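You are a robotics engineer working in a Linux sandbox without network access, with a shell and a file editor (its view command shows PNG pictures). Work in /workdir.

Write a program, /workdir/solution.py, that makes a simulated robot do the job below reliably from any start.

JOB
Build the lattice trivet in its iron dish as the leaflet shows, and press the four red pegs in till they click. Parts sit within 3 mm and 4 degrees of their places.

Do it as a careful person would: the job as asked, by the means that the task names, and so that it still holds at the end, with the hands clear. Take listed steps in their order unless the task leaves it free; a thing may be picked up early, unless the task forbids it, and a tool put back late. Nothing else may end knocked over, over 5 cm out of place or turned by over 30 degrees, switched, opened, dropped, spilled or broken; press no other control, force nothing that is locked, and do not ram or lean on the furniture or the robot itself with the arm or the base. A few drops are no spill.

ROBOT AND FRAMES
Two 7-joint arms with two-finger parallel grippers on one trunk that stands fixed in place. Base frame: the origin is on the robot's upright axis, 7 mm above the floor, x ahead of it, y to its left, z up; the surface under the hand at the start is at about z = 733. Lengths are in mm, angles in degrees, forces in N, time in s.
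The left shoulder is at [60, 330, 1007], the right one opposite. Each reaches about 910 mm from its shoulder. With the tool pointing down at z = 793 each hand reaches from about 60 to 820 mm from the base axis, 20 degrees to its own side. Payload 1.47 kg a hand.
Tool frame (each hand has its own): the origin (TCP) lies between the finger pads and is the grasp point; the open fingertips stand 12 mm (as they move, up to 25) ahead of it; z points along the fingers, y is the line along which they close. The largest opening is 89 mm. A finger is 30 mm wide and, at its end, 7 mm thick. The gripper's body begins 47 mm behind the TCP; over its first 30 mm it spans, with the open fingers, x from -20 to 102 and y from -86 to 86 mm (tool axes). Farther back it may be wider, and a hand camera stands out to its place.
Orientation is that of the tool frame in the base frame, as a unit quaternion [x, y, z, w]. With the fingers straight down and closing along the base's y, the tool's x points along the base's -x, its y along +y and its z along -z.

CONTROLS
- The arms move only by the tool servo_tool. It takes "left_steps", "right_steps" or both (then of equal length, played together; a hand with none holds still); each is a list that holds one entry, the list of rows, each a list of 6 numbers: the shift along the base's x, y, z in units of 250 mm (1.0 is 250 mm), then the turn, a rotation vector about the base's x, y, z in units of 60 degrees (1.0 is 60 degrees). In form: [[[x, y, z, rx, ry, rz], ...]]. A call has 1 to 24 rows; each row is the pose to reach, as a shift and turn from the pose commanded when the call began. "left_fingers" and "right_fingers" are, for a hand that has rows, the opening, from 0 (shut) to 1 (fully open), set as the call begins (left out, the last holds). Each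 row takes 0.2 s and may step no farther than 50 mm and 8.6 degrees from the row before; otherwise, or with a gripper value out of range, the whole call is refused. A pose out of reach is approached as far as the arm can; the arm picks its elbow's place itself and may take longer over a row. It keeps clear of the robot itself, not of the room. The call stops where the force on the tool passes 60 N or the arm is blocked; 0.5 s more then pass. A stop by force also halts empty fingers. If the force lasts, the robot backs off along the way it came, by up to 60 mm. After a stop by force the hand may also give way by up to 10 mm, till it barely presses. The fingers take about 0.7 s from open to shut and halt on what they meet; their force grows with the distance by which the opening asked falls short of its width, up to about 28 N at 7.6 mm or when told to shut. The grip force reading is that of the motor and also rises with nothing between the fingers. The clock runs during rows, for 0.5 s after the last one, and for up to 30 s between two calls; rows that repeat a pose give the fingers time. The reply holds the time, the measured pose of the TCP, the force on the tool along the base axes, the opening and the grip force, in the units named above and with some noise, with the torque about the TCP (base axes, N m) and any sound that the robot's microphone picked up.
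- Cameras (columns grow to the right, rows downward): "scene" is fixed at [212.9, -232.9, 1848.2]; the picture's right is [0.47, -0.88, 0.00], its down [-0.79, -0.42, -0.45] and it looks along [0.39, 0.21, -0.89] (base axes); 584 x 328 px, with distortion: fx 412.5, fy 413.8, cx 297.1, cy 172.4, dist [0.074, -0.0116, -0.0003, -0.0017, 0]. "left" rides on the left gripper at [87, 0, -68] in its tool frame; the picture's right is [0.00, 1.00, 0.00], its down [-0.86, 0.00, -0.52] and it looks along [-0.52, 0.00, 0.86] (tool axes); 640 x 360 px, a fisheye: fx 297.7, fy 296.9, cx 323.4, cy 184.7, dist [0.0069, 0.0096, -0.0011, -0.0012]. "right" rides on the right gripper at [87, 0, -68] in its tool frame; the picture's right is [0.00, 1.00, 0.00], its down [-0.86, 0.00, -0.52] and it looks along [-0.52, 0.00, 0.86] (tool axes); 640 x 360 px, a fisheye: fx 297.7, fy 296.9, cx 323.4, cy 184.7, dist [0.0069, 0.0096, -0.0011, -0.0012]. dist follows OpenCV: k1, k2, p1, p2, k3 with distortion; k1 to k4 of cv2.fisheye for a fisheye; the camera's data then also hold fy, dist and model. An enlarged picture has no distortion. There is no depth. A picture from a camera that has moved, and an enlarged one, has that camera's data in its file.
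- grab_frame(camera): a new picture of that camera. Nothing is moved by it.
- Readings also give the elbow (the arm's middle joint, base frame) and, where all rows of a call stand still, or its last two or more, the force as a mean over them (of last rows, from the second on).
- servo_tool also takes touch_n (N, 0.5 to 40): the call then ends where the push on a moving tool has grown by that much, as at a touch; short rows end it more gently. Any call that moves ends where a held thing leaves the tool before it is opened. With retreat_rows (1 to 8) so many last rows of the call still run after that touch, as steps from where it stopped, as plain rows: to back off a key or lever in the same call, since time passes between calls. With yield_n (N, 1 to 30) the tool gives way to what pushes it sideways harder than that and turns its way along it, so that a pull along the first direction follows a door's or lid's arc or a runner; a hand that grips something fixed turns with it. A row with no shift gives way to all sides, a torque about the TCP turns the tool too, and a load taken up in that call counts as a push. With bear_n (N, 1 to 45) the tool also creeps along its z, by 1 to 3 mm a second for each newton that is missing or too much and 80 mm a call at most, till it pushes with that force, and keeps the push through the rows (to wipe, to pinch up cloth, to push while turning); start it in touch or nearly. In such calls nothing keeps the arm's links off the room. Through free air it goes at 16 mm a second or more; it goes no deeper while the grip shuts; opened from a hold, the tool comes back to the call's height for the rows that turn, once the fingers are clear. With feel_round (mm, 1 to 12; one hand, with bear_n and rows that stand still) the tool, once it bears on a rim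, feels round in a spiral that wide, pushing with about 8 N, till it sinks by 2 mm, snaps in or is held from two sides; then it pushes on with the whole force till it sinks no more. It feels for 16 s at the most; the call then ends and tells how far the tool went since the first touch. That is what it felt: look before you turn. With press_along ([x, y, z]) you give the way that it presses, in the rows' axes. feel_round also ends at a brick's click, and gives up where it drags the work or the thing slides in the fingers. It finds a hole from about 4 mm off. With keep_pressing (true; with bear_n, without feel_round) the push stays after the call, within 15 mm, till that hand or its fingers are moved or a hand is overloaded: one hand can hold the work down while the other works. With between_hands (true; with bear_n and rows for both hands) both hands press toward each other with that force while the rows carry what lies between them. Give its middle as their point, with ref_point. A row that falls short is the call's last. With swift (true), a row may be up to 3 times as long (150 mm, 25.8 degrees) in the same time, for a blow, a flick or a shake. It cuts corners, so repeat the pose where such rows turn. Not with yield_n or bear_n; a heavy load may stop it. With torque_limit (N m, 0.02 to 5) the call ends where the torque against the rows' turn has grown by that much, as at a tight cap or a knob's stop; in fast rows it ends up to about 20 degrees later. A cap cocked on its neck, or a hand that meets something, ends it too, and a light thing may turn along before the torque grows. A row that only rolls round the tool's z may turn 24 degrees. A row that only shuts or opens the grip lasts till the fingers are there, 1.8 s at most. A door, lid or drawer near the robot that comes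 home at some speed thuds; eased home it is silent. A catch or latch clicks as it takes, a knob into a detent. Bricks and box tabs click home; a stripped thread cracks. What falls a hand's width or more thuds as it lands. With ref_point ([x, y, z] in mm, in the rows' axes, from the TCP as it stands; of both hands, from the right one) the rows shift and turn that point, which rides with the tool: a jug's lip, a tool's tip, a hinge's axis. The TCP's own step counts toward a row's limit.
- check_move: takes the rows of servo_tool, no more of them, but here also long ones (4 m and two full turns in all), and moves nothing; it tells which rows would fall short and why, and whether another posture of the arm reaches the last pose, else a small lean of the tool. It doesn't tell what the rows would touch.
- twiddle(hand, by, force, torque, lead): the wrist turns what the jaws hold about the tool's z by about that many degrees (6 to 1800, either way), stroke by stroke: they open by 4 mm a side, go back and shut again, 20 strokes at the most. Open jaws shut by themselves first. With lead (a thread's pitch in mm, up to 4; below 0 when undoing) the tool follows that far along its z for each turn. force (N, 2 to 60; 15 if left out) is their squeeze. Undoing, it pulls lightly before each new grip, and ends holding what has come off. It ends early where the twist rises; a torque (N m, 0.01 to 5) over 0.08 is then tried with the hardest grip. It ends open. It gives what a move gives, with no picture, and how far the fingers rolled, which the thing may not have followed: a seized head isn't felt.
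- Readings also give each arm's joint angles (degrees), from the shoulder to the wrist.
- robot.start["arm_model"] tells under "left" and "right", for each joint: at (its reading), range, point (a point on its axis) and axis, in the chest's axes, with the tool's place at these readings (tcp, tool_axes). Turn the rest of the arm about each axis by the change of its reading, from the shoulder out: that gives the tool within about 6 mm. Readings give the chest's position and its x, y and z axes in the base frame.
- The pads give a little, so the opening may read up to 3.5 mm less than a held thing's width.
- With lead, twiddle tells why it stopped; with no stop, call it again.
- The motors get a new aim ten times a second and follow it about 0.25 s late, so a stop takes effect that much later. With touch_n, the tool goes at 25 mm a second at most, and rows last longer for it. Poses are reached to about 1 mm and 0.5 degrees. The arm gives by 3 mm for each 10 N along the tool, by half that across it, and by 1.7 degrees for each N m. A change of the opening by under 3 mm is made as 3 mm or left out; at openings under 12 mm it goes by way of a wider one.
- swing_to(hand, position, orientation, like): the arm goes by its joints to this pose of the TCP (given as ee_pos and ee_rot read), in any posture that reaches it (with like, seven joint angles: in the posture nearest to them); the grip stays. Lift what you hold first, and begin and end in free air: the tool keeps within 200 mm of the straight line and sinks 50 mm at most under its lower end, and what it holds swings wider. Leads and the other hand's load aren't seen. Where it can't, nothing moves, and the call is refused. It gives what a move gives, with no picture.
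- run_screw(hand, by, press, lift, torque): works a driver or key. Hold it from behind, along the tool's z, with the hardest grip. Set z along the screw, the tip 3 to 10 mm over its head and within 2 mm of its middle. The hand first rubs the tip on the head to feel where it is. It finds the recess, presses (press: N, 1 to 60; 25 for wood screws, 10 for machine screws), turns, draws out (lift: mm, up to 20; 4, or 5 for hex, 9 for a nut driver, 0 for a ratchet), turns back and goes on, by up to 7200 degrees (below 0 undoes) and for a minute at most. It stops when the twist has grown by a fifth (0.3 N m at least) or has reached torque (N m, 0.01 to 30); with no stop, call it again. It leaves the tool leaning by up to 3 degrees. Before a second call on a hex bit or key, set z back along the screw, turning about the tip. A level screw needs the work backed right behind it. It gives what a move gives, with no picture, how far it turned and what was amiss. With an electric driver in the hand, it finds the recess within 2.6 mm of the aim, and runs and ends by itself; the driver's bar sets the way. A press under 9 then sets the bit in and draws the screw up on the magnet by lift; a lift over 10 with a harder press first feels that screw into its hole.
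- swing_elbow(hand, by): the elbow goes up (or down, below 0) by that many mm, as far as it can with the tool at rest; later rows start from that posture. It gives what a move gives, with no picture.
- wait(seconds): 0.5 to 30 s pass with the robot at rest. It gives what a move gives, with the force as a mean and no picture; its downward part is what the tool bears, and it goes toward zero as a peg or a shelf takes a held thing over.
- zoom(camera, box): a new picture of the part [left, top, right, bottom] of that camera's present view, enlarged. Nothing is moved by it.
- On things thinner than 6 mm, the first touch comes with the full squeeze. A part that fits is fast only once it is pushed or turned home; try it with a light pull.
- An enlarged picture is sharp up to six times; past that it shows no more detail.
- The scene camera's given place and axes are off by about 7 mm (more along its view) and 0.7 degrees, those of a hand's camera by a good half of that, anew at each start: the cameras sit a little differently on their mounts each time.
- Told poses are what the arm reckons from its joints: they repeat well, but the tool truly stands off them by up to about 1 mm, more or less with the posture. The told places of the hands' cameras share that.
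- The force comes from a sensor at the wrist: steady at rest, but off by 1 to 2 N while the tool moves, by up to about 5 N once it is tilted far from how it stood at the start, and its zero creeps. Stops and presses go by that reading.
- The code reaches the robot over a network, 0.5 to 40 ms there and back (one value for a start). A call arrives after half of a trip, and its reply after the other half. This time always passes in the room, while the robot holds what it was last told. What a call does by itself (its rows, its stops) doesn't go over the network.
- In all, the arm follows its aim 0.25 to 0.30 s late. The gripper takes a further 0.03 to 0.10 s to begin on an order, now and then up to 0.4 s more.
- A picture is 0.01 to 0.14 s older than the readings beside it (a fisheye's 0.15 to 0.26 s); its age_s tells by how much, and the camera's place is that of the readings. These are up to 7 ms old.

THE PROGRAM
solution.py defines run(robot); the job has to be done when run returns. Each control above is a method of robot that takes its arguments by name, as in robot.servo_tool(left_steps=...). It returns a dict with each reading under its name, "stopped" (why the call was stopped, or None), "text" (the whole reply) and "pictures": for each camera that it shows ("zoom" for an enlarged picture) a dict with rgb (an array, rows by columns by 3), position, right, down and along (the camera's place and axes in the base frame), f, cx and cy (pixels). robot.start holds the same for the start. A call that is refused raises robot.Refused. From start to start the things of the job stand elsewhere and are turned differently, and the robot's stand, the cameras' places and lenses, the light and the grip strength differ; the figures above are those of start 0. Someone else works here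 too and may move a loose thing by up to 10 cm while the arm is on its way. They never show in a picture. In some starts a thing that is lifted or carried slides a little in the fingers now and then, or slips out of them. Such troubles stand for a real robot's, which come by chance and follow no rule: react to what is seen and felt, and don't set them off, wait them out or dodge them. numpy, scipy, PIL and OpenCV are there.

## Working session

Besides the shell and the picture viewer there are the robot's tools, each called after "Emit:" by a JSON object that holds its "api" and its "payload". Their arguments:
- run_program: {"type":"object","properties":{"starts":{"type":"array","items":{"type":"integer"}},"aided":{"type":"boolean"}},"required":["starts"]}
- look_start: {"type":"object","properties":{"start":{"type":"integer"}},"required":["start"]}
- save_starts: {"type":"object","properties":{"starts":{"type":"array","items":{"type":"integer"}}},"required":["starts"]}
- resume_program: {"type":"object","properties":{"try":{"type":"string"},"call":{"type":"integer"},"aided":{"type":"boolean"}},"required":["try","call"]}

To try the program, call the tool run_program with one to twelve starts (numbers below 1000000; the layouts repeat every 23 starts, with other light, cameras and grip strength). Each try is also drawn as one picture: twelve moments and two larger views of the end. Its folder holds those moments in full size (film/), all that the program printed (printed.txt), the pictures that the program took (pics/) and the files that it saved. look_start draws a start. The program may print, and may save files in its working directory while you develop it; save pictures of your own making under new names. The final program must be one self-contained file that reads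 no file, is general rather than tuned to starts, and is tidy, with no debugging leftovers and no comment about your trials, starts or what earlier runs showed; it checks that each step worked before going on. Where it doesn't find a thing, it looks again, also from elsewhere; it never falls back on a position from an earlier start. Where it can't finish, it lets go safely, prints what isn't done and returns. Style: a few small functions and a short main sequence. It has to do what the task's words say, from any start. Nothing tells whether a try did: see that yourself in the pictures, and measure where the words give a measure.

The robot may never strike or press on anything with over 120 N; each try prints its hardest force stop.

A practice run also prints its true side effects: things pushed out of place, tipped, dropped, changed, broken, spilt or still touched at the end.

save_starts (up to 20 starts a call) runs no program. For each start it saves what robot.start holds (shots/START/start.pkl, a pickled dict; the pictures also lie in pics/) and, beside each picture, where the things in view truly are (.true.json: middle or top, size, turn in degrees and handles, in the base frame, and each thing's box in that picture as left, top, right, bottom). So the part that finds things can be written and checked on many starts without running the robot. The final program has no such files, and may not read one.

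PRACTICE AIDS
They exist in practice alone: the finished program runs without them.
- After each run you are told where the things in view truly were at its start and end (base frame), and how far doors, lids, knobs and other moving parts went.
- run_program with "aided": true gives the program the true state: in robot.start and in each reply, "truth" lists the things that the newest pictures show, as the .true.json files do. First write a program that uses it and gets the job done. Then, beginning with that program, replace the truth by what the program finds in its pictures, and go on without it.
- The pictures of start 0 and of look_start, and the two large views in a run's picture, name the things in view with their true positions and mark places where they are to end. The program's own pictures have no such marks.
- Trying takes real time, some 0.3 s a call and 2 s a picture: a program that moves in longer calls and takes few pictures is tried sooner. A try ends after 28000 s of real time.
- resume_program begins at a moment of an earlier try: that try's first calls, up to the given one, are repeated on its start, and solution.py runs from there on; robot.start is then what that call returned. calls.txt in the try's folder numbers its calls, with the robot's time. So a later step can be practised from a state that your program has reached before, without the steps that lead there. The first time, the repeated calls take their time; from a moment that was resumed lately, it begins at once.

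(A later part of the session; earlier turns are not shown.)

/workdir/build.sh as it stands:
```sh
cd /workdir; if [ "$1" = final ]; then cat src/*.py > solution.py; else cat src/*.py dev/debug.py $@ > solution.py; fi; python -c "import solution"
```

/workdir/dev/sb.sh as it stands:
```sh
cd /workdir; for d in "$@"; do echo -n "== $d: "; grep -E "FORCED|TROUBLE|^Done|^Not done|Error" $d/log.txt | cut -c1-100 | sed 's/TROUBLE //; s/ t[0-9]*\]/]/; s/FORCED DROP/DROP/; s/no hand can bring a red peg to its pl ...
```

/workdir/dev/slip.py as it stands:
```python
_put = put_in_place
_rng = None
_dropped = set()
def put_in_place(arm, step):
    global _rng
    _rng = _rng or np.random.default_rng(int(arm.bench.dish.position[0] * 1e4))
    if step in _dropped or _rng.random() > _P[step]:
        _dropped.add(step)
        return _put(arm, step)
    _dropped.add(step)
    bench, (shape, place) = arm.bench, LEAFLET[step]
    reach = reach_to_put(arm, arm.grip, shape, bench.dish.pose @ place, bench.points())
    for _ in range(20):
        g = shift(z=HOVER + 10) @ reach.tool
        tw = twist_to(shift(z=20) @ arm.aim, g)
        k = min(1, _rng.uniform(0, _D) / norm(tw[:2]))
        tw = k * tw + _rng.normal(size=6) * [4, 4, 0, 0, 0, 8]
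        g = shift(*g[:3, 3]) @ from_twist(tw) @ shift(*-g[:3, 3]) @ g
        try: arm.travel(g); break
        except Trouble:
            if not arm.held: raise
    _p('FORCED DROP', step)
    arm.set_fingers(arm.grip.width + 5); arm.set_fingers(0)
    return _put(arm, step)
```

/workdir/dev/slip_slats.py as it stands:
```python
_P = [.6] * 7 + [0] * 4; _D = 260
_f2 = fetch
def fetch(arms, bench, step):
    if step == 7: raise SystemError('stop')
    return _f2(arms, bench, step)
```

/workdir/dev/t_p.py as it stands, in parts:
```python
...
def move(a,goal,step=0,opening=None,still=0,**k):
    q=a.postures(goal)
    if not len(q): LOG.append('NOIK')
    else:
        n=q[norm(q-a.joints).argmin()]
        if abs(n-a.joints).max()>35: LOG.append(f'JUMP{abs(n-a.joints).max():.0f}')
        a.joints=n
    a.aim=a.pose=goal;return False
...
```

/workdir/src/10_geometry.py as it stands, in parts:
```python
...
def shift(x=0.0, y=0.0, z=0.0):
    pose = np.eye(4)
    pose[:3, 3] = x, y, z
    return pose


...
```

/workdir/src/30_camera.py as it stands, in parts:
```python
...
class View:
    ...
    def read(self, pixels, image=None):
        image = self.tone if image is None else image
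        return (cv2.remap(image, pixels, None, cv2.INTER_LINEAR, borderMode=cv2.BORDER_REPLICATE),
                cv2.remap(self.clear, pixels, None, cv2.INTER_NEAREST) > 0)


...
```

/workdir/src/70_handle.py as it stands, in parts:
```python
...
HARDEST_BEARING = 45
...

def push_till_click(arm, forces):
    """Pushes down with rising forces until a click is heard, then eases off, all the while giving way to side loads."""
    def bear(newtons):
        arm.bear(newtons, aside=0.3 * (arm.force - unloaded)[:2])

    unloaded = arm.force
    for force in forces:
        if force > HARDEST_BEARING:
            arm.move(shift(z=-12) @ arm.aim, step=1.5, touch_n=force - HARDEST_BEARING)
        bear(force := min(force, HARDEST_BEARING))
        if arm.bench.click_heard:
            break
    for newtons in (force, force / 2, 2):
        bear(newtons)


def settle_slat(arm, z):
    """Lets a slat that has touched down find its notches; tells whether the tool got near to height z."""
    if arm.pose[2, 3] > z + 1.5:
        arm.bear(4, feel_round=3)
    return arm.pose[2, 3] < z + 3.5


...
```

```bash
cd /workdir && bash dev/sb.sh runs/030_*; for d in runs/030_start49 runs/030_start53 runs/030_start54; do echo == $d; grep -n -i -E "force|60 N" $d/log.txt | cut -c1-200 | head; done; cat lg.sh
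```

```text
== runs/030_start49: [211] the right hand got no proper hold of the short walnut slat|Done: the lattice is built and all four pegs have clicked.|
== runs/030_start50: Done: the lattice is built and all four pegs have clicked.|
== runs/030_start52: [276] slip|Done: the lattice is built and all four pegs have clicked.|
== runs/030_start53: [143] slip|[328] slip|[646] slip|Done: the lattice is built and all four pegs have clicked.|
== runs/030_start54: Done: the lattice is built and all four pegs have clicked.|
== runs/030_start55: Done: the lattice is built and all four pegs have clicked.|
== runs/030_start49
29:[69 t126]     servo l {'touch_n': 3} [500.4 -10.  760.8] F [ 0.  -0.2  0.2] w 0.0  the force on the tool change
63:[87 t183]     servo r {'touch_n': 4} [ 654.1 -160.2  776.7] F [-0.2 -0.1 -0.3] w 16.1  the force on the tool change
72:[95 t195]     servo r {'touch_n': 3} [ 655.2 -157.1  787.6] F [ 0.2 -0.1  0.4] w 0.0  the force on the tool change
96:[113 t222]     servo r {'touch_n': 4} [ 602.6 -153.   774.2] F [-0.2 -0.2  0.4] w 16.1  the force on the tool change
105:[121 t234]     servo r {'touch_n': 3} [ 603.3 -152.   787.6] F [ 0.3 -0.2  0.4] w 0.0  the force on the tool change
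127:[139 t264]     servo r {'touch_n': 4} [ 706.6 -160.6  774.4] F [ 0.1 -0.2  0.7] w 16.1  the force on the tool change
136:[147 t275]     servo r {'touch_n': 3} [ 707.2 -161.   787.7] F [ 0.  -0.2  0.6] w 0.0  the force on the tool change
160:[165 t305]     servo r {'touch_n': 4} [ 678.5 -182.8  774.7] F [0.  0.2 0.3] w 16.1  the force on the tool change
169:[173 t316]     servo r {'touch_n': 3} [ 653.3 -180.7  787.6] F [0.1 0.1 0.6] w 0.0  the force on the tool change
191:[191 t346]     servo r {'touch_n': 4} [ 682.5 -134.9  783.5] F [ 0.  -0.4 -0.7] w 16.1  the force on the tool change
== runs/030_start53
32:[72 t133]     servo l {'touch_n': 3} [461.3  10.4 761. ] F [-0.6  0.7  0.9] w 0.0  the force on the tool change
65:[89 t189]     servo l {'touch_n': 4} [ 623.8 -113.7  774.2] F [0.  0.1 1.4] w 16.0  the force on the tool change
75:[98 t204]     servo r {'touch_n': 3} [ 625.8 -114.2  788.3] F [0.3 0.6 0.9] w 0.0  the force on the tool change
100:[117 t234]     servo l {'touch_n': 4} [ 571.9 -112.8  774. ] F [-0.2 -0.3  1.1] w 16.0  the force on the tool change
109:[125 t245]     servo l {'touch_n': 3} [ 571.5 -111.9  787.7] F [-0.2 -0.1  1.2] w 0.0  the force on the tool change
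192:[227 t411]     servo r {'touch_n': 4} [ 677.8 -115.6  773.9] F [0.5 0.1 0.3] w 16.0  the force on the tool change
201:[235 t422]     servo r {'touch_n': 3} [ 677.9 -115.6  788.5] F [0.3 0.1 0.8] w 0.0  the force on the tool change
225:[253 t452]     servo r {'touch_n': 4} [ 650.  -138.6  783.4] F [ 0.4  0.1 -0.4] w 16.0  the force on the tool change
235:[262 t466]     servo r {'touch_n': 3} [ 624.9 -137.3  788.5] F [ 0.4 -0.1  0.7] w 0.0  the force on the tool change
257:[280 t499]     servo r {'touch_n': 4} [651.9 -89.9 783.1] F [ 0.4  0.  -0.2] w 16.0  the force on the tool change
== runs/030_start54
30:[70 t129]     servo l {'touch_n': 3} [420.4  49.4 756.5] F [ 0.1 -0.5  0.1] w 0.0  the force on the tool change
63:[87 t183]     servo l {'touch_n': 4} [659.4 -18.1 769.9] F [-0.3 -0.2  0.9] w 16.0  the force on the tool change
72:[95 t194]     servo l {'touch_n': 3} [659.3 -18.5 783.4] F [-0.2 -0.3  0.7] w 0.0  the force on the tool change
96:[113 t221]     servo l {'touch_n': 4} [607.7 -22.  770. ] F [-0.3 -0.4  0.5] w 16.0  the force on the tool change
105:[121 t232]     servo l {'touch_n': 3} [608.  -22.4 783.4] F [ 0.  -0.2  0.5] w 0.0  the force on the tool change
127:[139 t260]     servo l {'touch_n': 4} [711.2 -11.3 772.2] F [ 0.2 -0.5  0.3] w 16.0  the force on the tool change
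137:[148 t276]     servo r {'touch_n': 3} [710.4  -3.2 785.9] F [ 0.  -0.6 -0.3] w 0.0  the force on the tool change
161:[166 t307]     servo r {'touch_n': 4} [686.3 -39.8 769.7] F [-0.1 -0.4 -0.6] w 16.0  the force on the tool change
170:[174 t318]     servo r {'touch_n': 3} [662.3 -41.4 783.3] F [-0.1 -0.7 -0.2] w 0.0  the force on the tool change
194:[194 t349]     servo r {'touch_n': 4} [678.5   7.9 789. ] F [-0.8 -1.1 -1.1] w 16.0  the force on the tool change
# lg.sh RUNDIR FROM TO : compact log
awk -v a=${2:-0} -v b=${3:-99999} '{n=substr($1,2)+0; if ($1 ~ /^\[/) m=n; if (m>=a && m<=b) print}' /workdir/runs/$1/log.txt | cut -c1-${4:-150}
```

```bash
cd /workdir && for d in runs/030_start49 runs/030_start53 runs/030_start54; do echo == $d; grep -n -E "servo|swing" $d/log.txt | grep -v "the force on the tool change" | grep -E "[a-z]{3,} [a-z]{2,} [a-z]+" | cut -c1-200 | head -20; done; head -5 runs/030_start49/calls.txt
```

```text
== runs/030_start49
192:[192 t349]     servo r {'bear_n': 4, 'press_along': [0, 0, -1], 'feel_round': 3} [ 682.4 -134.9  774.3] F [-0.7 -0.4  1.4] w 16.1  it sank and bears again, or 
310:[322 t563]     servo r {'bear_n': 4, 'press_along': [0, 0, -1], 'feel_round': 3} [686.  -86.3 774.3] F [-0.5 -0.4  1.1] w 16.1  it sank and bears again, or 
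467:[445 t805]     servo r {'bear_n': 42, 'press_along': [0, 0, -1]} [605.9 -81.4 799.5] F [-1.3 -1.2  2. ] w 0.0  the force on the tool passed
519:[487 t887]     servo r {'bear_n': 12, 'press_along': [0, 0, -1], 'feel_round': 3} [ 699.  -231.3  801.6] F [-1.1 -0.7  2.5] w 17.6  it sank and bears again, or 
605:[565 t1028]     servo r {'bear_n': 38, 'press_along': [0, 0, -1]} [713.8 -90.  799.8] F [-1.7 -0.3  2.4] w 0.0  the force on the tool passed
== runs/030_start53
131:[143 t271]     servo r {'touch_n': 4} [ 677.4 -116.6  800.9] F [0.9 0.5 0.5] w 0.0  the held thing left the tool
226:[254 t455]     servo r {'bear_n': 4, 'press_along': [0, 0, -1], 'feel_round': 3} [ 650.7 -138.3  775.3] F [ 0.6 -0.2  0.5] w 16.0  it sank and bears again, or 
292:[308 t560]     servo r {'bear_n': 4, 'press_along': [0, 0, -1], 'feel_round': 3} [ 648.8 -187.9  774.2] F [0.  0.4 0.6] w 16.0  it sank and bears again, or 
318:[328 t593]     swing r  [ 556.3 -289.2  837.2] F [ 1.9  2.2 -0.4] w 0.0 [ 10  15  -5 121   2  44 -48] the held thing left the tool
477:[494 t897]     servo r {'bear_n': 38, 'press_along': [0, 0, -1]} [ 567.1 -185.7  800.3] F [-1.7 -0.8  3.2] w 0.0  the force on the tool passed
662:[646 t1211]     swing r  [507.9 -15.9 891.7] F [-0.3  0.3  0.7] w 0.0 [ 17  37  -6  95  64  91 -19] the held thing left the tool
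== runs/030_start54
398:[353 t658]     servo l {'bear_n': 12, 'press_along': [0, 0, -1], 'feel_round': 3} [594.2  48.4 797.6] F [0.5 0.4 2. ] w 17.6  it sank and bears again, or 
418:[372 t698]     servo r {'bear_n': 38, 'press_along': [0, 0, -1]} [594.9  49.5 795.5] F [-1.1 -1.7  1.2] w 0.0  the force on the tool passed
488:[431 t805]     servo r {'bear_n': 38, 'press_along': [0, 0, -1]} [711.7 -82.1 795.7] F [-1.4  0.1  1. ] w 0.0  the force on the tool passed
555:[491 t913]     servo l {'bear_n': 38, 'press_along': [0, 0, -1]} [699.3  61.4 795.4] F [-1.3  0.4  2.4] w 0.0  the force on the tool passed
1 3.2 s servo_tool
2 4.2 s wait
3 4.2 s zoom
4 7.5 s swing_to
5 9.2 s servo_tool
```

```bash
cd /workdir && bash lg.sh 030_start49 425 450 190; bash lg.sh 030_start49 555 570 190; bash lg.sh 030_start54 364 378 190
```

```text
[425 t766]     servo r {'touch_n': 4} [609.2 -80.  803.8] F [-0.1 -0.3  0.4] w 17.6  the force on the tool change
[426 t769]     servo r {'bear_n': 6, 'press_along': [0, 0, -1]} [609.8 -79.8 803. ] F [-1.3 -1.   5.4] w 17.6  
[427 t771]     servo r {'bear_n': 13, 'press_along': [0, 0, -1]} [609.4 -80.4 801.4] F [-6.3 -4.1 12.6] w 17.6  
[428 t774]     servo r {'bear_n': 22, 'press_along': [0, 0, -1]} [610.6 -79.5 794.9] F [-5.9 -3.2 21.9] w 17.6  
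[429 t776]     servo r {'bear_n': 22, 'press_along': [0, 0, -1]} [610.7 -79.5 794.8] F [-4.9 -2.7 21.5] w 17.6  
[430 t778]     servo r {'bear_n': 11.0, 'press_along': [0, 0, -1]} [610.3 -79.6 794.8] F [ 2.9  0.5 10.5] w 17.6  
[431 t781]     servo r {'bear_n': 2, 'press_along': [0, 0, -1]} [610.1 -79.8 794.9] F [4.4 1.8 2.1] w 17.6  
[432 t782]     servo r {'right_fingers': 29} [610.1 -79.8 795. ] F [-0.5 -0.3 -0.5] w 29.2  
[433 t784]     servo r  [606.6 -81.  841.8] F [-0.5 -0.5 -1. ] w 29.2  
[433 t784] >> press_home [8]
[434 t785]     swing r  [608.3 -80.  851.1] F [-0.6 -0.5 -0.7] w 29.2 [24 32  0 93  0 55  0] 
[435 t787]     servo r {'right_fingers': 0} [608.4 -80.  851.2] F [-0.5 -0.4 -0.9] w 0.0  
[437 t788]   fit 59 look_at_dish dish 10 m=0.50 [ 0.4 -0.2  0.3 -0.1  0.3 -0.1] err [0.3 0.4 0.3 0.1]
[437 t788]   fit 60 look_at_dish long maple slat 9 m=0.66 [ 0.1 -0.   0.   0.  -0.  -0. ] err [ 0.4 -0.5  0.8  0.1]
[438 t790]     servo r {'touch_n': 4} [608.7 -80.2 828.8] F [-0.5 -0.4 -0.5] w 0.0  
[439 t792]     servo r {'touch_n': 3} [609.1 -80.1 805.5] F [-0.2 -0.2 -0.1] w 0.0  the force on the tool change
[440 t795]     servo r {'bear_n': 13, 'press_along': [0, 0, -1]} [609.1 -79.7 805.4] F [-5.7 -2.3 12.2] w 0.0  
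[441 t797]     servo r {'bear_n': 22, 'press_along': [0, 0, -1]} [609.1 -79.2 805. ] F [-9.2 -3.6 21.1] w 0.0  
[442 t800]     servo r {'bear_n': 28, 'press_along': [0, 0, -1]} [608.9 -79.3 804.9] F [-6.6 -2.9 27.3] w 0.0  
[443 t802]     servo r {'bear_n': 33, 'press_along': [0, 0, -1]} [608.7 -79.2 804.6] F [-6.6 -3.1 33.1] w 0.0  
[444 t804]     servo r {'bear_n': 38, 'press_along': [0, 0, -1]} [608.9 -79.3 804.6] F [-6.3 -2.1 36.6] w 0.0  
[445 t805]     servo r {'bear_n': 42, 'press_along': [0, 0, -1]} [605.9 -81.4 799.5] F [-1.3 -1.2  2. ] w 0.0  the force on the tool passed
[445 t805] SOUND ['heard: snap']
[446 t808]     servo r {'bear_n': 42, 'press_along': [0, 0, -1]} [610.8 -79.2 799.6] F [-15.9  -7.2  42.7] w 0.0  
[447 t810]     servo r {'bear_n': 21.0, 'press_along': [0, 0, -1]} [610.3 -79.5 799.7] F [ 2.8  1.2 21.4] w 0.0  
[448 t812]     servo r {'bear_n': 2, 'press_along': [0, 0, -1]} [603.9 -82.3 799.3] F [1.2 0.1 2. ] w 0.0  
[449 t814]     servo r  [602.2 -83.  847.2] F [-0.2 -0.4 -0.6] w 0.0  
PRESS 8 True 0.11286832031032645
[449 t814] >> fetch [9]
[449 t814]   plan plan_direct left inf 0.5s 
[449 t814]   plan plan_direct left inf 0.5s 
[449 t814]   plan plan_direct right inf 2.0s 
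[449 t814]   plan plan_direct right inf 2.0s 
[449 t814]   plan plan_giving left 1.8 0.1s (array([772.,  28., 781.]), array([ 0.33,  0.09, -0.94]), array([  4.,   0., -33.]), 6.0)
[449 t814]   plan plan_giving left 0.0 0.2s (array([677.,  54., 777.]), array([ 0.,  0., -1.]), array([  0.,   0., -29.]), 6.0)
[449 t814]   plan plan_giving right 1.5 0.1s (array([773.,  27., 781.]), array([ 0.3 ,  0.17, -0.94]), array([ -4.,   0., -33.]), 6.0)
[449 t814]   plan plan_giving right 0.3 0.1s (array([674.,  53., 780.]), array([ 0.15,  0.09, -0.98]), array([ -3.,   0., -32.]), 6.0)
[449 t814] >> take []
[450 t825]     swing r  [ 380.4 -410.2  967.2] F [-0.5 -0.6 -0.8] w 0.0 [-14 -27   0 143   0  64 -14] 
[555 t1011]     swing r  [716.2 -90.  852.3] F [-0.7 -0.6 -0.4] w 16.8 [19 56  3 51 -2 73 -2] 
[556 t1012]     servo r {'right_fingers': 0} [715.4 -91.1 852.2] F [-0.5 -0.5 -0.4] w 0.0  
[558 t1013]   fit 77 look_at_dish dish 12 m=0.63 [-0.8  0.7  0.5  0.   0.1  0.2] err [-0.2 -0.5  0.4 -0.6]
[558 t1013]   fit 78 look_at_dish long maple slat 11 m=0.66 [ 0.1  0.  -0.   0.   0.  -0. ] err [-0.1 -0.4  0.9  0.4]
[559 t1015]     servo r {'touch_n': 4} [715.  -90.2 829.4] F [-0.6 -0.4 -0.3] w 0.0  
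[560 t1018]     servo r {'touch_n': 3} [715.4 -89.5 805.6] F [-0.9 -0.4  0.3] w 0.0  the force on the tool change
[561 t1020]     servo r {'bear_n': 13, 'press_along': [0, 0, -1]} [716.9 -88.9 805.5] F [-4.6 -1.6 13.9] w 0.0  
[562 t1023]     servo r {'bear_n': 22, 'press_along': [0, 0, -1]} [716.9 -88.6 805.4] F [-8.1 -2.6 22.3] w 0.0  
[563 t1025]     servo r {'bear_n': 28, 'press_along': [0, 0, -1]} [716.7 -88.4 805.1] F [-7.9 -2.3 28.1] w 0.0  
[564 t1027]     servo r {'bear_n': 33, 'press_along': [0, 0, -1]} [716.3 -88.6 804.2] F [-6.8 -2.1 33.1] w 0.0  
[565 t1028]     servo r {'bear_n': 38, 'press_along': [0, 0, -1]} [713.8 -90.  799.8] F [-1.7 -0.3  2.4] w 0.0  the force on the tool passed
[565 t1028] SOUND ['heard: snap']
[566 t1031]     servo r {'bear_n': 38, 'press_along': [0, 0, -1]} [717.7 -89.  799.6] F [-17.5  -6.6  38.8] w 0.0  
[567 t1033]     servo r {'bear_n': 19.0, 'press_along': [0, 0, -1]} [717.3 -89.2 799.7] F [ 5.7  1.8 18.8] w 0.0  
[568 t1035]     servo r {'bear_n': 2, 'press_along': [0, 0, -1]} [712.2 -91.3 799.4] F [ 0.9 -0.3  2.3] w 0.0  
[569 t1037]     servo r  [710.9 -91.4 847.8] F [-0.5 -0.5 -0.7] w 0.0  
PRESS 10 True 0.2849185917648356
[569 t1037] >> free_hands []
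[365 t682]   fit 58 look_at_dish dish 10 m=0.57 [-1.1  0.4  0.1  0.  -0.1  0.3] err [ 0.5  0.6 -0.2 -0.1]
[365 t682]   fit 59 look_at_dish long maple slat 9 m=0.60 [-0.1  0.1 -0.1  0.  -0.   0. ] err [ 0.4  0.5  0.2 -0.1]
[366 t685]     servo r {'touch_n': 4} [594.1  49.5 824.5] F [-0.1 -0.6 -0.6] w 0.0  
[367 t687]     servo r {'touch_n': 3} [594.7  49.4 801.2] F [-0.2 -1.   0. ] w 0.0  the force on the tool change
[368 t690]     servo r {'bear_n': 13, 'press_along': [0, 0, -1]} [596.5  50.8 801.3] F [-1.7 -2.7 13. ] w 0.0  
[369 t692]     servo r {'bear_n': 22, 'press_along': [0, 0, -1]} [597.8  52.2 801.1] F [-3.5 -3.3 21.2] w 0.0  
[370 t694]     servo r {'bear_n': 28, 'press_along': [0, 0, -1]} [597.6  52.3 801. ] F [-3.7 -3.  27. ] w 0.0  
[371 t697]     servo r {'bear_n': 33, 'press_along': [0, 0, -1]} [597.6  52.5 800.8] F [-6.8 -5.2 32.8] w 0.0  
[372 t698]     servo r {'bear_n': 38, 'press_along': [0, 0, -1]} [594.9  49.5 795.5] F [-1.1 -1.7  1.2] w 0.0  the force on the tool passed
[372 t698] SOUND ['heard: snap']
[373 t700]     servo r {'bear_n': 38, 'press_along': [0, 0, -1]} [599.7  53.3 795.3] F [-11.7  -9.   39.2] w 0.0  
[374 t703]     servo r {'bear_n': 19.0, 'press_along': [0, 0, -1]} [599.3  52.8 795.5] F [ 3.7  2.2 19. ] w 0.0  
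[375 t705]     servo r {'bear_n': 2, 'press_along': [0, 0, -1]} [594.9  49.7 795.4] F [1.8 0.8 2.4] w 0.0  
[376 t707]     servo r  [592.8  48.3 843.4] F [-0.2 -0.5 -1.2] w 0.0  
PRESS 8 True 0.8560449634532006
[376 t707] >> fetch [9]
[376 t707]   plan plan_direct left inf 0.9s 
[376 t707]   plan plan_direct left inf 0.9s 
[376 t707]   plan plan_direct right inf 1.4s 
[376 t707]   plan plan_direct right inf 1.3s 
[376 t707]   plan plan_giving left 0.3 0.1s (array([805., 364., 776.]), array([ 0.17,  0.  , -0.98]), array([ -3.,   0., -32.]), 6.0)
[376 t707]   plan plan_giving left 1.9 0.3s (array([737., 190., 775.]), array([ 0.17, -0.  , -0.98]), array([ -3.,   0., -32.]), 6.0)
[376 t707]   plan plan_giving right inf 0.2s 
[376 t707]   plan plan_giving right 2.6 0.1s (array([734., 188., 777.]), array([ 0.68,  0.18, -0.71]), array([ -6.,   0., -33.]), 6.0)
[376 t707] >> take []
[377 t716]     swing r  [ 379.  -320.6  962.1] F [ 0.1 -0.6 -1.1] w 0.0 [ -1 -29   2 145   1  64   0] 
[378 t719]     servo l {'left_fingers': 40} [379.7 495.  961.9] F [ 0.2 -0.3  0.1] w 39.6  
```

```bash
cd /workdir && ls runs/030_start55 | grep -v -E "^fit|^state"; for s in 55 49 52; do echo == $s; grep -E "look_at_dish dish|>> put_in|>> press_home" runs/030_start$s/log.txt | awk '/>>/{l=$4" "$5; next} {print l, $0}' | cut -c1-130 | awk '{match($0,/\[[ -][0-9. -]+\] err/); s=substr($0,RSTART+1,RLENGTH-6); split(s,a," "); if (a[1]*a[1]+a[2]*a[2]>3) print}'; done
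```

```text
calls.txt
film
film.png
log.txt
pics
printed.txt
solution.py
survey2.pkl
== 55
press_home [8] [364 t666]   fit 58 look_at_dish dish 10 m=0.57 [ 2.6 -3.3 -0.2  0.1  0.1 -0.5] err [-0.3 -0.8 -0.5 -0.5]
== 49
put_in_place [9] [483 t873]   fit 66 look_at_dish dish 10 m=0.60 [ 2.7  1.4  0.6 -0.3  0.  -0.9] err [-0.   0.8  0.6  0.3]
== 52
put_in_place [2] [142 t269]   fit 14 look_at_dish dish 3 m=0.61 [ 1.9  0.5  0.2  0.3 -0.  -0.2] err [1.5 0.1 0.3 0.2]
put_in_place [3] [168 t312]   fit 20 look_at_dish dish 4 m=0.54 [-1.9 -0.5 -0.5  0.3 -0.  -0.1] err [-0.5 -0.3 -0.4  0.2]
press_home [8] [448 t827]   fit 60 look_at_dish dish 10 m=0.57 [-1.9 -0.1 -0.5  0.2  0.2  0.9] err [ 0.2  0.8 -0.4 -0.2]
press_home [9] [507 t939]   fit 69 look_at_dish dish 11 m=0.63 [-1.8 -0.5 -0.4 -0.2 -0.1 -1. ] err [ 0.   0.7 -0.3 -0.2]
press_home [10] [564 t1041]   fit 78 look_at_dish dish 12 m=0.64 [-2.1 -1.1 -0.7  0.1  0.1  0.5] err [-0.9  0.4 -0.6  0.4]
```

View /workdir/runs/030_start55/film.png

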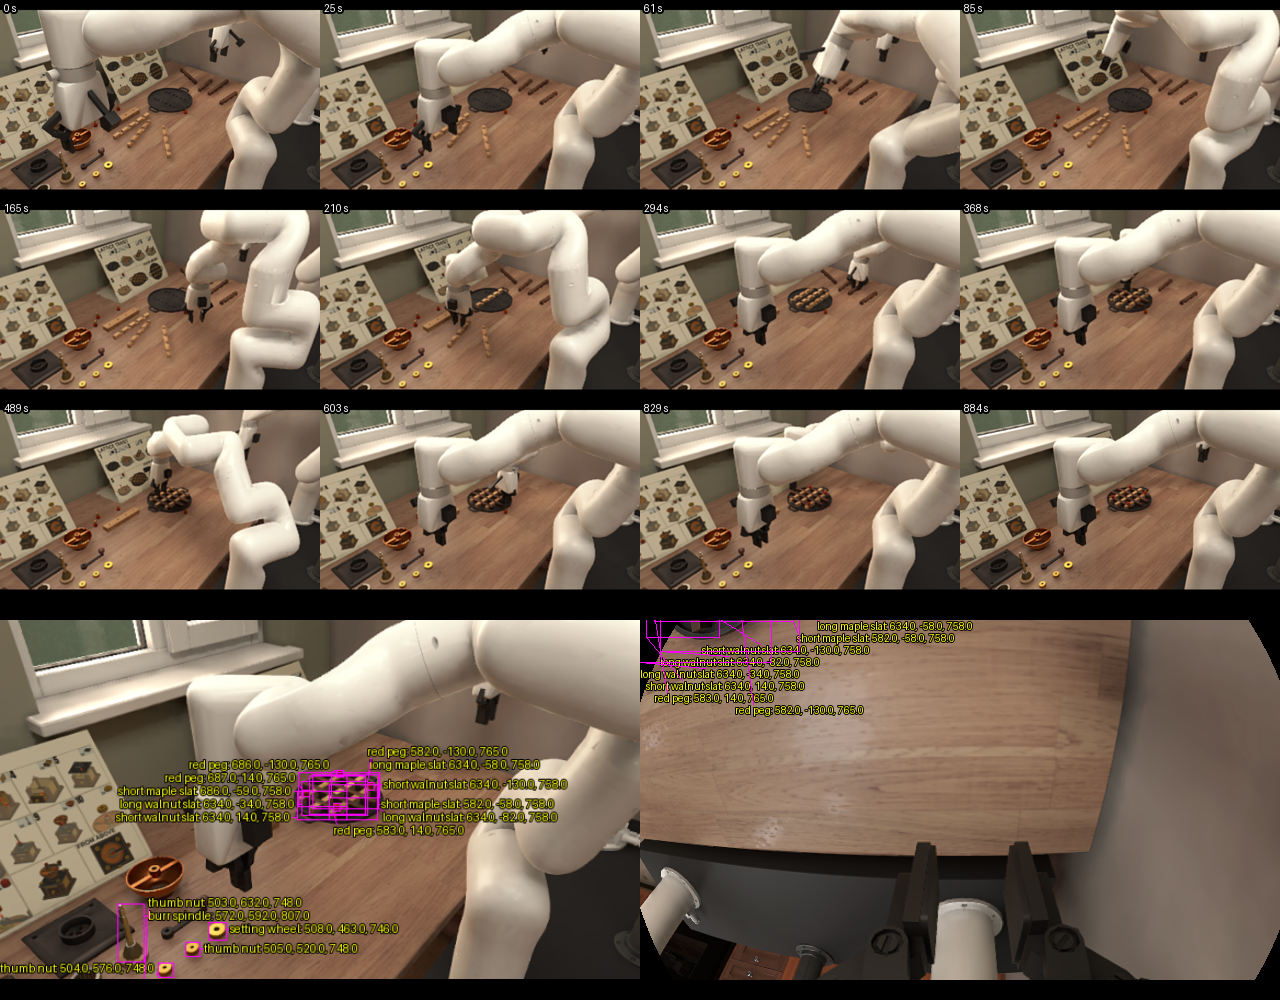

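```bash
cd /workdir && bash lg.sh 030_start55 342 376 170 | sed "s/, 'press_along': \[0, 0, -1\]//"; bash lg.sh 030_start52 488 520 170 | sed "s/, 'press_along': \[0, 0, -1\]//"; grep -h "END judge" runs/030_*/log.txt
```

```text
[342 t632]     servo r {'right_fingers': 17} [402.2  26.  901.1] F [ 0.2 -0.1  0.6] w 16.7  
[343 t634]     servo r  [406.3 -24.  899.1] F [0.3 0.1 0.8] w 16.7  
[344 t636]     swing r  [ 379.5 -332.4  971.4] F [-0.2 -0.1  0.5] w 16.7 [ -8 -30   6 144   3  66  -4] 
[344 t636] >> put_in_place [8]
[345 t638]     swing l  [458.8  59.3 897. ] F [-0.9  0.  -0.3] w 17.5 [  4  31   7 103  50  91 -33] 
[346 t639]     swing l  [517.4  36.8 880. ] F [-0.5  0.1 -0.2] w 17.5 [ 20  40   4  75  20  91 -40] 
[347 t640]     swing l  [577.   14.9 849.9] F [-0.7  0.6 -0.2] w 17.5 [ 34  37   0  84  -9  65 -52] 
[349 t642]   fit 55 look_at_load red peg 1 m=0.67 [-1.   0.8  1.2 -0.1 -1.7  0. ] err [ -0.2   0.6  -1.8 -56.3]
[351 t643]   fit 56 look_at_dish dish 9 m=0.63 [ 0.4 -0.7 -0.1  0.3  0.1  0.3] err [ 0.1 -0.6 -0.4  0. ]
[351 t643]   fit 57 look_at_dish long maple slat 8 m=0.74 [-0.1 -0.1 -0.  -0.   0.   0. ] err [0.2 0.3 0.1 0. ]
[352 t644]     servo l {'touch_n': 4} [577.6  13.2 825.1] F [-0.1  0.8 -0.2] w 17.5  
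[353 t647]     servo l {'touch_n': 4} [577.2  14.6 808.6] F [-0.7  1.4 -0.3] w 17.5  the force on the tool change
[354 t650]     servo l {'bear_n': 6} [577.4  13.9 802.4] F [-2.6  2.8  5.8] w 17.5  
[355 t652]     servo l {'bear_n': 13} [579.2  12.4 797.5] F [-3.5  3.8 13.3] w 17.5  
[355 t652] SOUND ['heard: snap']
[356 t654]     servo l {'bear_n': 13} [579.2  12.3 797.5] F [-3.4  3.6 13. ] w 17.5  
[357 t656]     servo l {'bear_n': 6.5} [579.   12.4 797.4] F [0.9 0.8 6.7] w 17.5  
[358 t659]     servo l {'bear_n': 2} [579.1  12.4 797.5] F [ 1.9 -1.   1.8] w 17.5  
[359 t660]     servo l {'left_fingers': 29} [577.9  13.  794.4] F [-0.2  0.1 -0.2] w 29.3  
[360 t662]     servo l  [578.   14.  844.6] F [ 0.   0.4 -0.5] w 29.3  
[360 t662] >> press_home [8]
[361 t664]     swing l  [575.9  16.8 856.4] F [-0.2  0.3 -0.2] w 29.3 [32 32 -2 92  1 56  1] 
[362 t665]     servo l {'left_fingers': 0} [576.   16.9 856.5] F [-0.2  0.4 -0.3] w 0.0  
[364 t666]   fit 58 look_at_dish dish 10 m=0.57 [ 2.6 -3.3 -0.2  0.1  0.1 -0.5] err [-0.3 -0.8 -0.5 -0.5]
[364 t666]   fit 59 look_at_dish long maple slat 9 m=0.65 [-0.  0. -0.  0. -0.  0.] err [-0.3  0.1 -0.  -0.5]
[365 t668]     servo l {'touch_n': 4} [579.3  13.3 833.8] F [-0.1  0.4 -0.3] w 0.0  
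[366 t671]     servo l {'touch_n': 3} [579.7  13.2 804.6] F [-0.1  0.1  0. ] w 0.0  the force on the tool change
[367 t674]     servo l {'bear_n': 13} [580.6  12.9 804.4] F [-4.8  2.5 12.8] w 0.0  
[368 t676]     servo l {'bear_n': 13} [580.4  12.9 804.4] F [-2.1  1.5 13. ] w 0.0  
[369 t678]     servo l {'bear_n': 6.5} [580.3  13.  804.4] F [ 1.2 -0.7  6.4] w 0.0  
[370 t681]     servo l {'bear_n': 2} [578.3  13.9 804.4] F [ 0.4 -0.6  2. ] w 0.0  
[371 t682]     servo l  [577.9  14.6 852.7] F [-0.3  0.2 -0.4] w 0.0  
PRESS 8 True 0.8936317140874053
[371 t682] >> fetch [9]
[371 t682]   plan plan_direct left inf 0.9s 
[371 t682]   plan plan_direct left inf 0.9s 
[371 t682]   plan plan_direct right inf 1.7s 
[371 t682]   plan plan_direct right inf 1.7s 
[371 t682]   plan plan_giving left 0.3 0.1s (array([763., 185., 784.]), array([ 0.17, -0.  , -0.98]), array([ -3.,   0., -32.]), 6.0)
[371 t682]   plan plan_giving left 0.3 0.1s (array([783., 295., 784.]), array([ 0.17,  0.  , -0.98]), array([ -3.,   0., -32.]), 6.0)
[371 t682]   plan plan_giving right 3.4 0.2s (array([759., 181., 784.]), array([ 0.71,  0.41, -0.57]), array([ -9.,   0., -32.]), 6.0)
[371 t682]   plan plan_giving right inf 0.2s 
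[371 t682] >> take []
[372 t692]     servo l {'left_fingers': 40} [577.9  14.5 853. ] F [-0.1  0.2 -0.2] w 39.9  
[373 t694]     swing l  [782.8 295.6 834.2] F [0.3 0.9 0. ] w 39.9 [ 3 53  0 63  0 55  4] 
[375 t695]   peg_at 60 m=0.86 [785.04 295.05 752.16] [-0. -0. -1.] [ -1.   -1.   -0.1 -38.2]
[376 t696]     servo l {'left_fingers': 17} [783.4 294.9 834.2] F [ 0.   0.1 -0.1] w 16.7  
[488 t908]     swing r  [ 706.  -196.7  837.3] F [ 0.5 -1.2 -0.1] w 17.7 [11 45  1 72 -1 62 -1] 
[490 t909]   fit 66 look_at_load red peg 1 m=0.75 [ 1.1  0.5  0.5 -0.  -1.8 -0. ] err [  1.1  -0.3   1.3 -37.3]
[492 t910]   fit 67 look_at_dish dish 10 m=0.63 [ 0.6  0.4 -0.7 -0.1 -0.  -0.1] err [-0.2  0.2 -0.6  0.8]
[492 t910]   fit 68 look_at_dish long maple slat 9 m=0.73 [-0.  0. -0. -0.  0.  0.] err [-0.2  0.2 -0.2  0.8]
[493 t912]     servo r {'touch_n': 4} [ 704.1 -196.2  809.8] F [ 0.5 -1.3 -0.2] w 17.7  
[494 t913]     servo r {'touch_n': 4} [ 704.3 -196.2  804.8] F [ 0.6 -1.  -0.1] w 17.7  the force on the tool change
[495 t916]     servo r {'bear_n': 6} [ 705.7 -195.8  804.4] F [ 1.3 -0.9  2.4] w 17.7  
[496 t920]     servo r {'bear_n': 12, 'feel_round': 3} [ 705.6 -196.3  792.8] F [ 0.9 -0.8  1.4] w 17.7  it sank and bears again, or 
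[497 t922]     servo r {'bear_n': 13} [ 706.8 -196.3  792.7] F [-4.2 -2.1 13. ] w 17.7  
[498 t924]     servo r {'bear_n': 22} [ 708.1 -196.2  791.4] F [-5.1 -1.7 22. ] w 17.7  
[499 t927]     servo r {'bear_n': 22} [ 707.9 -196.2  791.2] F [-1.4 -1.3 21. ] w 17.7  
[500 t929]     servo r {'bear_n': 11.0} [ 707.7 -196.3  791.2] F [ 5.2 -0.1 10.7] w 17.7  
[501 t932]     servo r {'bear_n': 2} [ 705.  -197.   791.2] F [ 4.1 -0.8  2.2] w 17.7  
[502 t933]     servo r {'right_fingers': 29} [ 705.  -197.   791.2] F [ 0.7 -1.3 -0.3] w 29.3  
[503 t935]     servo r  [ 702.6 -197.3  838. ] F [ 0.3 -1.2  0.1] w 29.3  
[503 t935] >> press_home [9]
[504 t936]     swing r  [ 705.9 -196.5  846.8] F [ 0.4 -1.3 -0.4] w 29.3 [11 45  1 72 -1 64  0] 
[505 t938]     servo r {'right_fingers': 0} [ 706.9 -197.2  846.8] F [ 0.7 -1.4  0. ] w 0.0  
[507 t939]   fit 69 look_at_dish dish 11 m=0.63 [-1.8 -0.5 -0.4 -0.2 -0.1 -1. ] err [ 0.   0.7 -0.3 -0.2]
[507 t939]   fit 70 look_at_dish long maple slat 10 m=0.73 [-0.  0. -0. -0.  0.  0.] err [-0.  -0.3  0.2 -0.2]
[508 t941]     servo r {'touch_n': 4} [ 703.4 -197.8  823.5] F [ 0.5 -1.1  0.4] w 0.0  
[509 t943]     servo r {'touch_n': 3} [ 703.7 -198.   800.2] F [ 0.5 -1.1  0.5] w 0.0  the force on the tool change
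[510 t946]     servo r {'bear_n': 13} [ 705.2 -197.8  799.9] F [-4.7 -1.9 12.6] w 0.0  
[511 t948]     servo r {'bear_n': 22} [ 705.  -197.6  799.8] F [-6.7 -2.6 21.9] w 0.0  
[512 t950]     servo r {'bear_n': 28} [ 703.7 -197.9  796. ] F [-10.1  -5.2  31.2] w 0.0  
[512 t950] SOUND ['heard: snap']
[513 t953]     servo r {'bear_n': 28} [ 704.  -198.3  794.8] F [-3.1 -1.7 27.4] w 0.0  
[514 t955]     servo r {'bear_n': 14.0} [ 703.  -198.4  794.9] F [ 5.2  0.2 15. ] w 0.0  
[515 t958]     servo r {'bear_n': 2} [ 697.3 -199.8  794.9] F [ 2.1 -0.5  2.1] w 0.0  
[516 t959]     servo r  [ 696.4 -199.6  843. ] F [ 0.5 -1.3 -0.3] w 0.0  
PRESS 9 True 1.0828978080902516
[516 t959] >> fetch [10]
[516 t959]   plan plan_direct left inf 1.0s 
[516 t959]   plan plan_direct right inf 1.8s 
[516 t959]   plan plan_giving left 2.8 0.1s (array([872.,  96., 776.]), array([ 0.62, -0.35, -0.71]), array([ -6.,   0., -33.]), 6.0)
[516 t959]   plan plan_giving right inf 0.2s 
[516 t959] >> take []
[517 t968]     swing r  [ 381.2 -375.7  961.6] F [ 1.  -1.5  0. ] w 0.0 [ -9 -28   0 145   0  64  -8] 
[518 t970]     servo l {'left_fingers': 40} [380.2 494.8 961.9] F [0.7 0.2 0.7] w 40.1  
[519 t972]     swing l  [872.4  95.2 826.5] F [1.1 1.  0.7] w 40.1 [ 11  68   9  54  17  16 -32] 
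```

```bash
cd /workdir && bash lg.sh 030_start49 200 214 190 | sed "s/, 'press_along': \[0, 0, -1\]//"; grep -A14 "stock z" runs/030_start49/log.txt | grep -E "stock|walnut"
```

```text
[200 t361]     servo r {'touch_n': 3} [ 657.2 -133.3  787.7] F [-0.3 -0.2  0.3] w 0.0  the force on the tool change
[201 t363]     servo r {'bear_n': 6} [ 657.3 -133.3  787.7] F [-2.9 -1.2  5.4] w 0.0  
[202 t365]     servo r  [ 657.  -133.   834.1] F [-0.1  0.  -0.1] w 0.0  
PRESS 4 False -0.18797001016605464
[202 t365] >> fetch [5]
[202 t365]   plan plan_direct left 9.2 0.6s (array([ 527., -378.,  771.]), array([ 0.16, -0.7 , -0.69]), array([-32.,   0.,  25.]), 16.0)
[202 t365]   plan plan_direct left inf 0.5s 
[202 t365]   plan plan_direct right 3.1 0.3s (array([ 533., -436.,  767.]), array([-0.,  0., -1.]), array([26.,  0., 21.]), 16.0)
[202 t365]   plan plan_direct right 3.1 0.3s (array([ 705., -447.,  768.]), array([-0.,  0., -1.]), array([26.,  0., 21.]), 16.0)
[202 t365] >> take []
[203 t368]     servo r {'right_fingers': 40} [ 657.  -133.   833.9] F [-0.1  0.  -0.2] w 40.0  
[204 t370]     swing r  [ 705.6 -447.   817.8] F [-0.3 -0.3  0.1] w 40.0 [-8 46 -3 75  2 59 71] 
[206 t371]   fit 30 look_at_part short walnut slat 1 m=0.88 [-0.6  0.5 -0.1 -0.  -0.   0. ] err [-0.5 -0.6  0.4  0.5]
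[207 t372]     servo r {'right_fingers': 27} [ 705.6 -447.1  817.8] F [-0.2 -0.1 -0.1] w 26.8  
[208 t374]     servo r {'touch_n': 4} [ 705.1 -446.5  797.4] F [ 0.   0.2 -0.1] w 26.8  
[209 t375]     servo r {'touch_n': 4} [ 704.7 -446.3  766.9] F [-0.1 -0.3 -0.2] w 26.8  
[210 t377]     servo r {'right_fingers': 0} [ 704.8 -446.3  766.9] F [ 0.  -0.2 -0.2] w 0.0  
[211 t378]     servo r {'right_fingers': 27} [ 704.8 -446.3  766.9] F [-0.2 -0.1  0. ] w 26.8  
[211 t378] TROUBLE the right hand got no proper hold of the short walnut slat
Setback: the right hand got no proper hold of the short walnut slat.
[211 t378] >> free_hands []
[214 t382]     servo r  [ 704.6 -446.7  817.3] F [-0.1 -0.5  0.1] w 26.8  
[67 t89] stock z 733.77 wall -600.0 -5.0 built [] 44s
[70 t128] stock z 736.46 wall -600.0 -5.0 built [] 42s
[70 t128]       long walnut slat [ 591. -460.  746.] 87 [ 0. -0.  1.] m=0.81 [-0.  -1.2  0.3 -0. ]
[70 t128]       short walnut slat [ 533. -410.  746.] 91 [0. 0. 1.] m=0.74 [-0.1 -1.1  0.5 -0.2]
[70 t128]       long walnut slat [ 415. -455.  746.] 73 [-0.  0.  1.] m=0.73 [-0.7 -1.   0.5 -0.2]
[70 t128]       short walnut slat [ 702. -421.  747.] 97 [0. 0. 1.] m=0.71 [ 0.1 -1.   0.5  0.4]
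[278 t463] stock z 736.43 wall -600.0 -5.0 built [0, 1, 2, 3, 4] 15s
[278 t463]       short walnut slat [ 618. -444.  746.] 97 [-0. -0.  1.] m=0.76 [-0.4 -0.2  0.4 -0.5]
[278 t463]       short walnut slat [ 533. -410.  746.] 91 [-0.  0.  1.] m=0.75 [-0.2 -1.   0.5 -0.3]
```

```bash
cd /workdir && python - <<'E'
import sys; sys.path.insert(0,'dev')
p='src/70_handle.py'; s=open(p).read()
old=s[s.index('def push_till_click'):s.index('def settle_slat')]
new='''def push_till_click(arm, forces):
    """Pushes down with rising forces until a click is heard, then eases off, all the while giving way to side loads."""
    def bear(newtons):
        arm.bear(float(np.clip(newtons, 2, HARDEST_BEARING)), aside=0.3 * (arm.force - unloaded)[:2])

    unloaded = arm.force
    for force in forces:
        if force > HARDEST_BEARING:
            arm.move(shift(z=-12) @ arm.aim, step=1.5, touch_n=force - HARDEST_BEARING)
        bear(force)
        if arm.bench.click_heard:
            break
    for share in (1, 0.5, 0):
        bear(share * (arm.force - unloaded)[2])


'''
open(p,'w').write(s.replace(old,new))
E
bash build.sh dev/slip.py dev/slip_slats.py
```

```text
(no output)
```

Emit:
{"api": "run_program", "payload": {"starts": [33,34], "aided": true}}

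```text
start 33: the program ran to its end; ended at 742 s after 434 calls; force stops 0; side effects: none; picture: runs/031_start33/film.png
truly, at the start (base frame, mm): short maple slat middle [462.0, -108.0, 756.0], turned 104.0 degrees; long maple slat middle [386.0, 92.0, 756.0], turned -104.0 degrees; short maple slat middle [644.0, 112.0, 756.0], turned -88.0 degrees; short walnut slat middle [408.0, -311.0, 756.0], turned -106.0 degrees; long walnut slat middle [384.0, -477.0, 756.0], turned -37.0 degrees; long walnut slat middle [713.0, -482.0, 756.0], turned 97.0 degrees; short walnut slat middle [615.0, -503.0, 756.0], turned -76.0 degrees; red peg middle [685.0, 25.0, 760.0], turned 111.0 degrees; red peg middle [775.0, 37.0, 760.0], turned -178.0 degrees; red peg middle [851.0, 85.0, 760.0], turned 25.0 degrees; red peg middle [474.0, 62.0, 760.0], turned -176.0 degrees; peg block middle [737.0, 101.0, 757.0], turned -95.0 degrees; trivet dish middle [653.0, -182.0, 754.0], turned -95.0 degrees; setting wheel middle [585.0, 345.0, 751.0], turned -95.0 degrees; mill crank middle [652.0, 357.0, 762.0], turned -95.0 degrees; thumb nut middle [588.0, 402.0, 752.0], turned -95.0 degrees
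truly, at the end (base frame, mm): short maple slat middle [599.0, -181.0, 763.0], turned 85.0 degrees; long maple slat middle [651.0, -185.0, 763.0], turned -95.0 degrees; short maple slat middle [703.0, -189.0, 763.0], turned -95.0 degrees; short walnut slat middle [658.0, -113.0, 763.0], turned 176.0 degrees; long walnut slat middle [653.0, -161.0, 763.0], turned -5.0 degrees; long walnut slat middle [649.0, -209.0, 763.0], turned 175.0 degrees; short walnut slat middle [645.0, -257.0, 763.0], turned -5.0 degrees; red peg middle [685.0, 25.0, 760.0], turned 111.0 degrees; red peg middle [775.0, 37.0, 760.0], turned -178.0 degrees; red peg middle [851.0, 85.0, 760.0], turned 25.0 degrees; red peg middle [474.0, 62.0, 760.0], turned -176.0 degrees; trivet dish middle [651.0, -184.0, 754.0], turned -95.0 degrees; peg block middle [737.0, 101.0, 757.0], turned -95.0 degrees; leaflet middle [907.0, -210.0, 878.0], turned -94.0 degrees; thumb nut middle [593.0, 458.0, 752.0], turned -95.0 degrees; thumb nut middle [598.0, 514.0, 752.0], turned -95.0 degrees
 step == 7: raise SystemError('stop')
                  ^^^^^^^^^^^^^^^^^^^^^^^^^
SystemError: stop

[433 t742] END judge 291.3 mm 1.0 deg pegs z [-9.2 -9.2 -9.2 -9.2]

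start 34: the program ran to its end; ended at 1231 s after 722 calls; force stops 0; side effects: none; picture: runs/031_start34/film.png
truly, at the start (base frame, mm): short maple slat middle [393.0, 95.0, 754.0], turned 43.0 degrees; long maple slat middle [644.0, 172.0, 754.0], turned -93.0 degrees; short maple slat middle [539.0, 167.0, 754.0], turned -97.0 degrees; short walnut slat middle [583.0, -380.0, 754.0], turned -82.0 degrees; long walnut slat middle [706.0, -425.0, 754.0], turned 50.0 degrees; long walnut slat middle [426.0, -287.0, 754.0], turned 97.0 degrees; short walnut slat middle [507.0, -462.0, 754.0], turned 100.0 degrees; red peg middle [867.0, 194.0, 759.0], turned 22.0 degrees; red peg middle [608.0, 98.0, 759.0], turned -44.0 degrees; red peg middle [672.0, 116.0, 753.0], turned -77.0 degrees; red peg middle [820.0, 293.0, 759.0], turned 15.0 degrees; setting wheel middle [554.0, 407.0, 749.0], turned -93.0 degrees; peg block middle [714.0, 168.0, 755.0], turned -93.0 degrees; mill crank middle [620.0, 420.0, 761.0], turned -93.0 degrees; trivet dish middle [638.0, -118.0, 753.0], turned -93.0 degrees; thumb nut middle [555.0, 464.0, 751.0], turned -93.0 degrees
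truly, at the end (base frame, mm): short maple slat middle [691.0, -120.0, 761.0], turned -93.0 degrees; long maple slat middle [639.0, -117.0, 761.0], turned -93.0 degrees; short maple slat middle [587.0, -114.0, 761.0], turned -93.0 degrees; short walnut slat middle [643.0, -45.0, 761.0], turned -3.0 degrees; long walnut slat middle [640.0, -93.0, 761.0], turned 177.0 degrees; long walnut slat middle [637.0, -141.0, 761.0], turned 177.0 degrees; short walnut slat middle [635.0, -189.0, 761.0], turned -3.0 degrees; red peg middle [867.0, 194.0, 759.0], turned 22.0 degrees; red peg middle [608.0, 98.0, 759.0], turned -44.0 degrees; red peg middle [672.0, 116.0, 753.0], turned -77.0 degrees; red peg middle [820.0, 293.0, 759.0], turned 15.0 degrees; trivet dish middle [639.0, -118.0, 753.0], turned -93.0 degrees; peg block middle [714.0, 168.0, 755.0], turned -93.0 degrees; leaflet middle [889.0, -103.0, 877.0], turned -93.0 degrees
 step == 7: raise SystemError('stop')
                  ^^^^^^^^^^^^^^^^^^^^^^^^^
SystemError: stop

[721 t1231] END judge 301.3 mm 0.0 deg pegs z [-14.2  -8.2  -8.2  -8.2]
```

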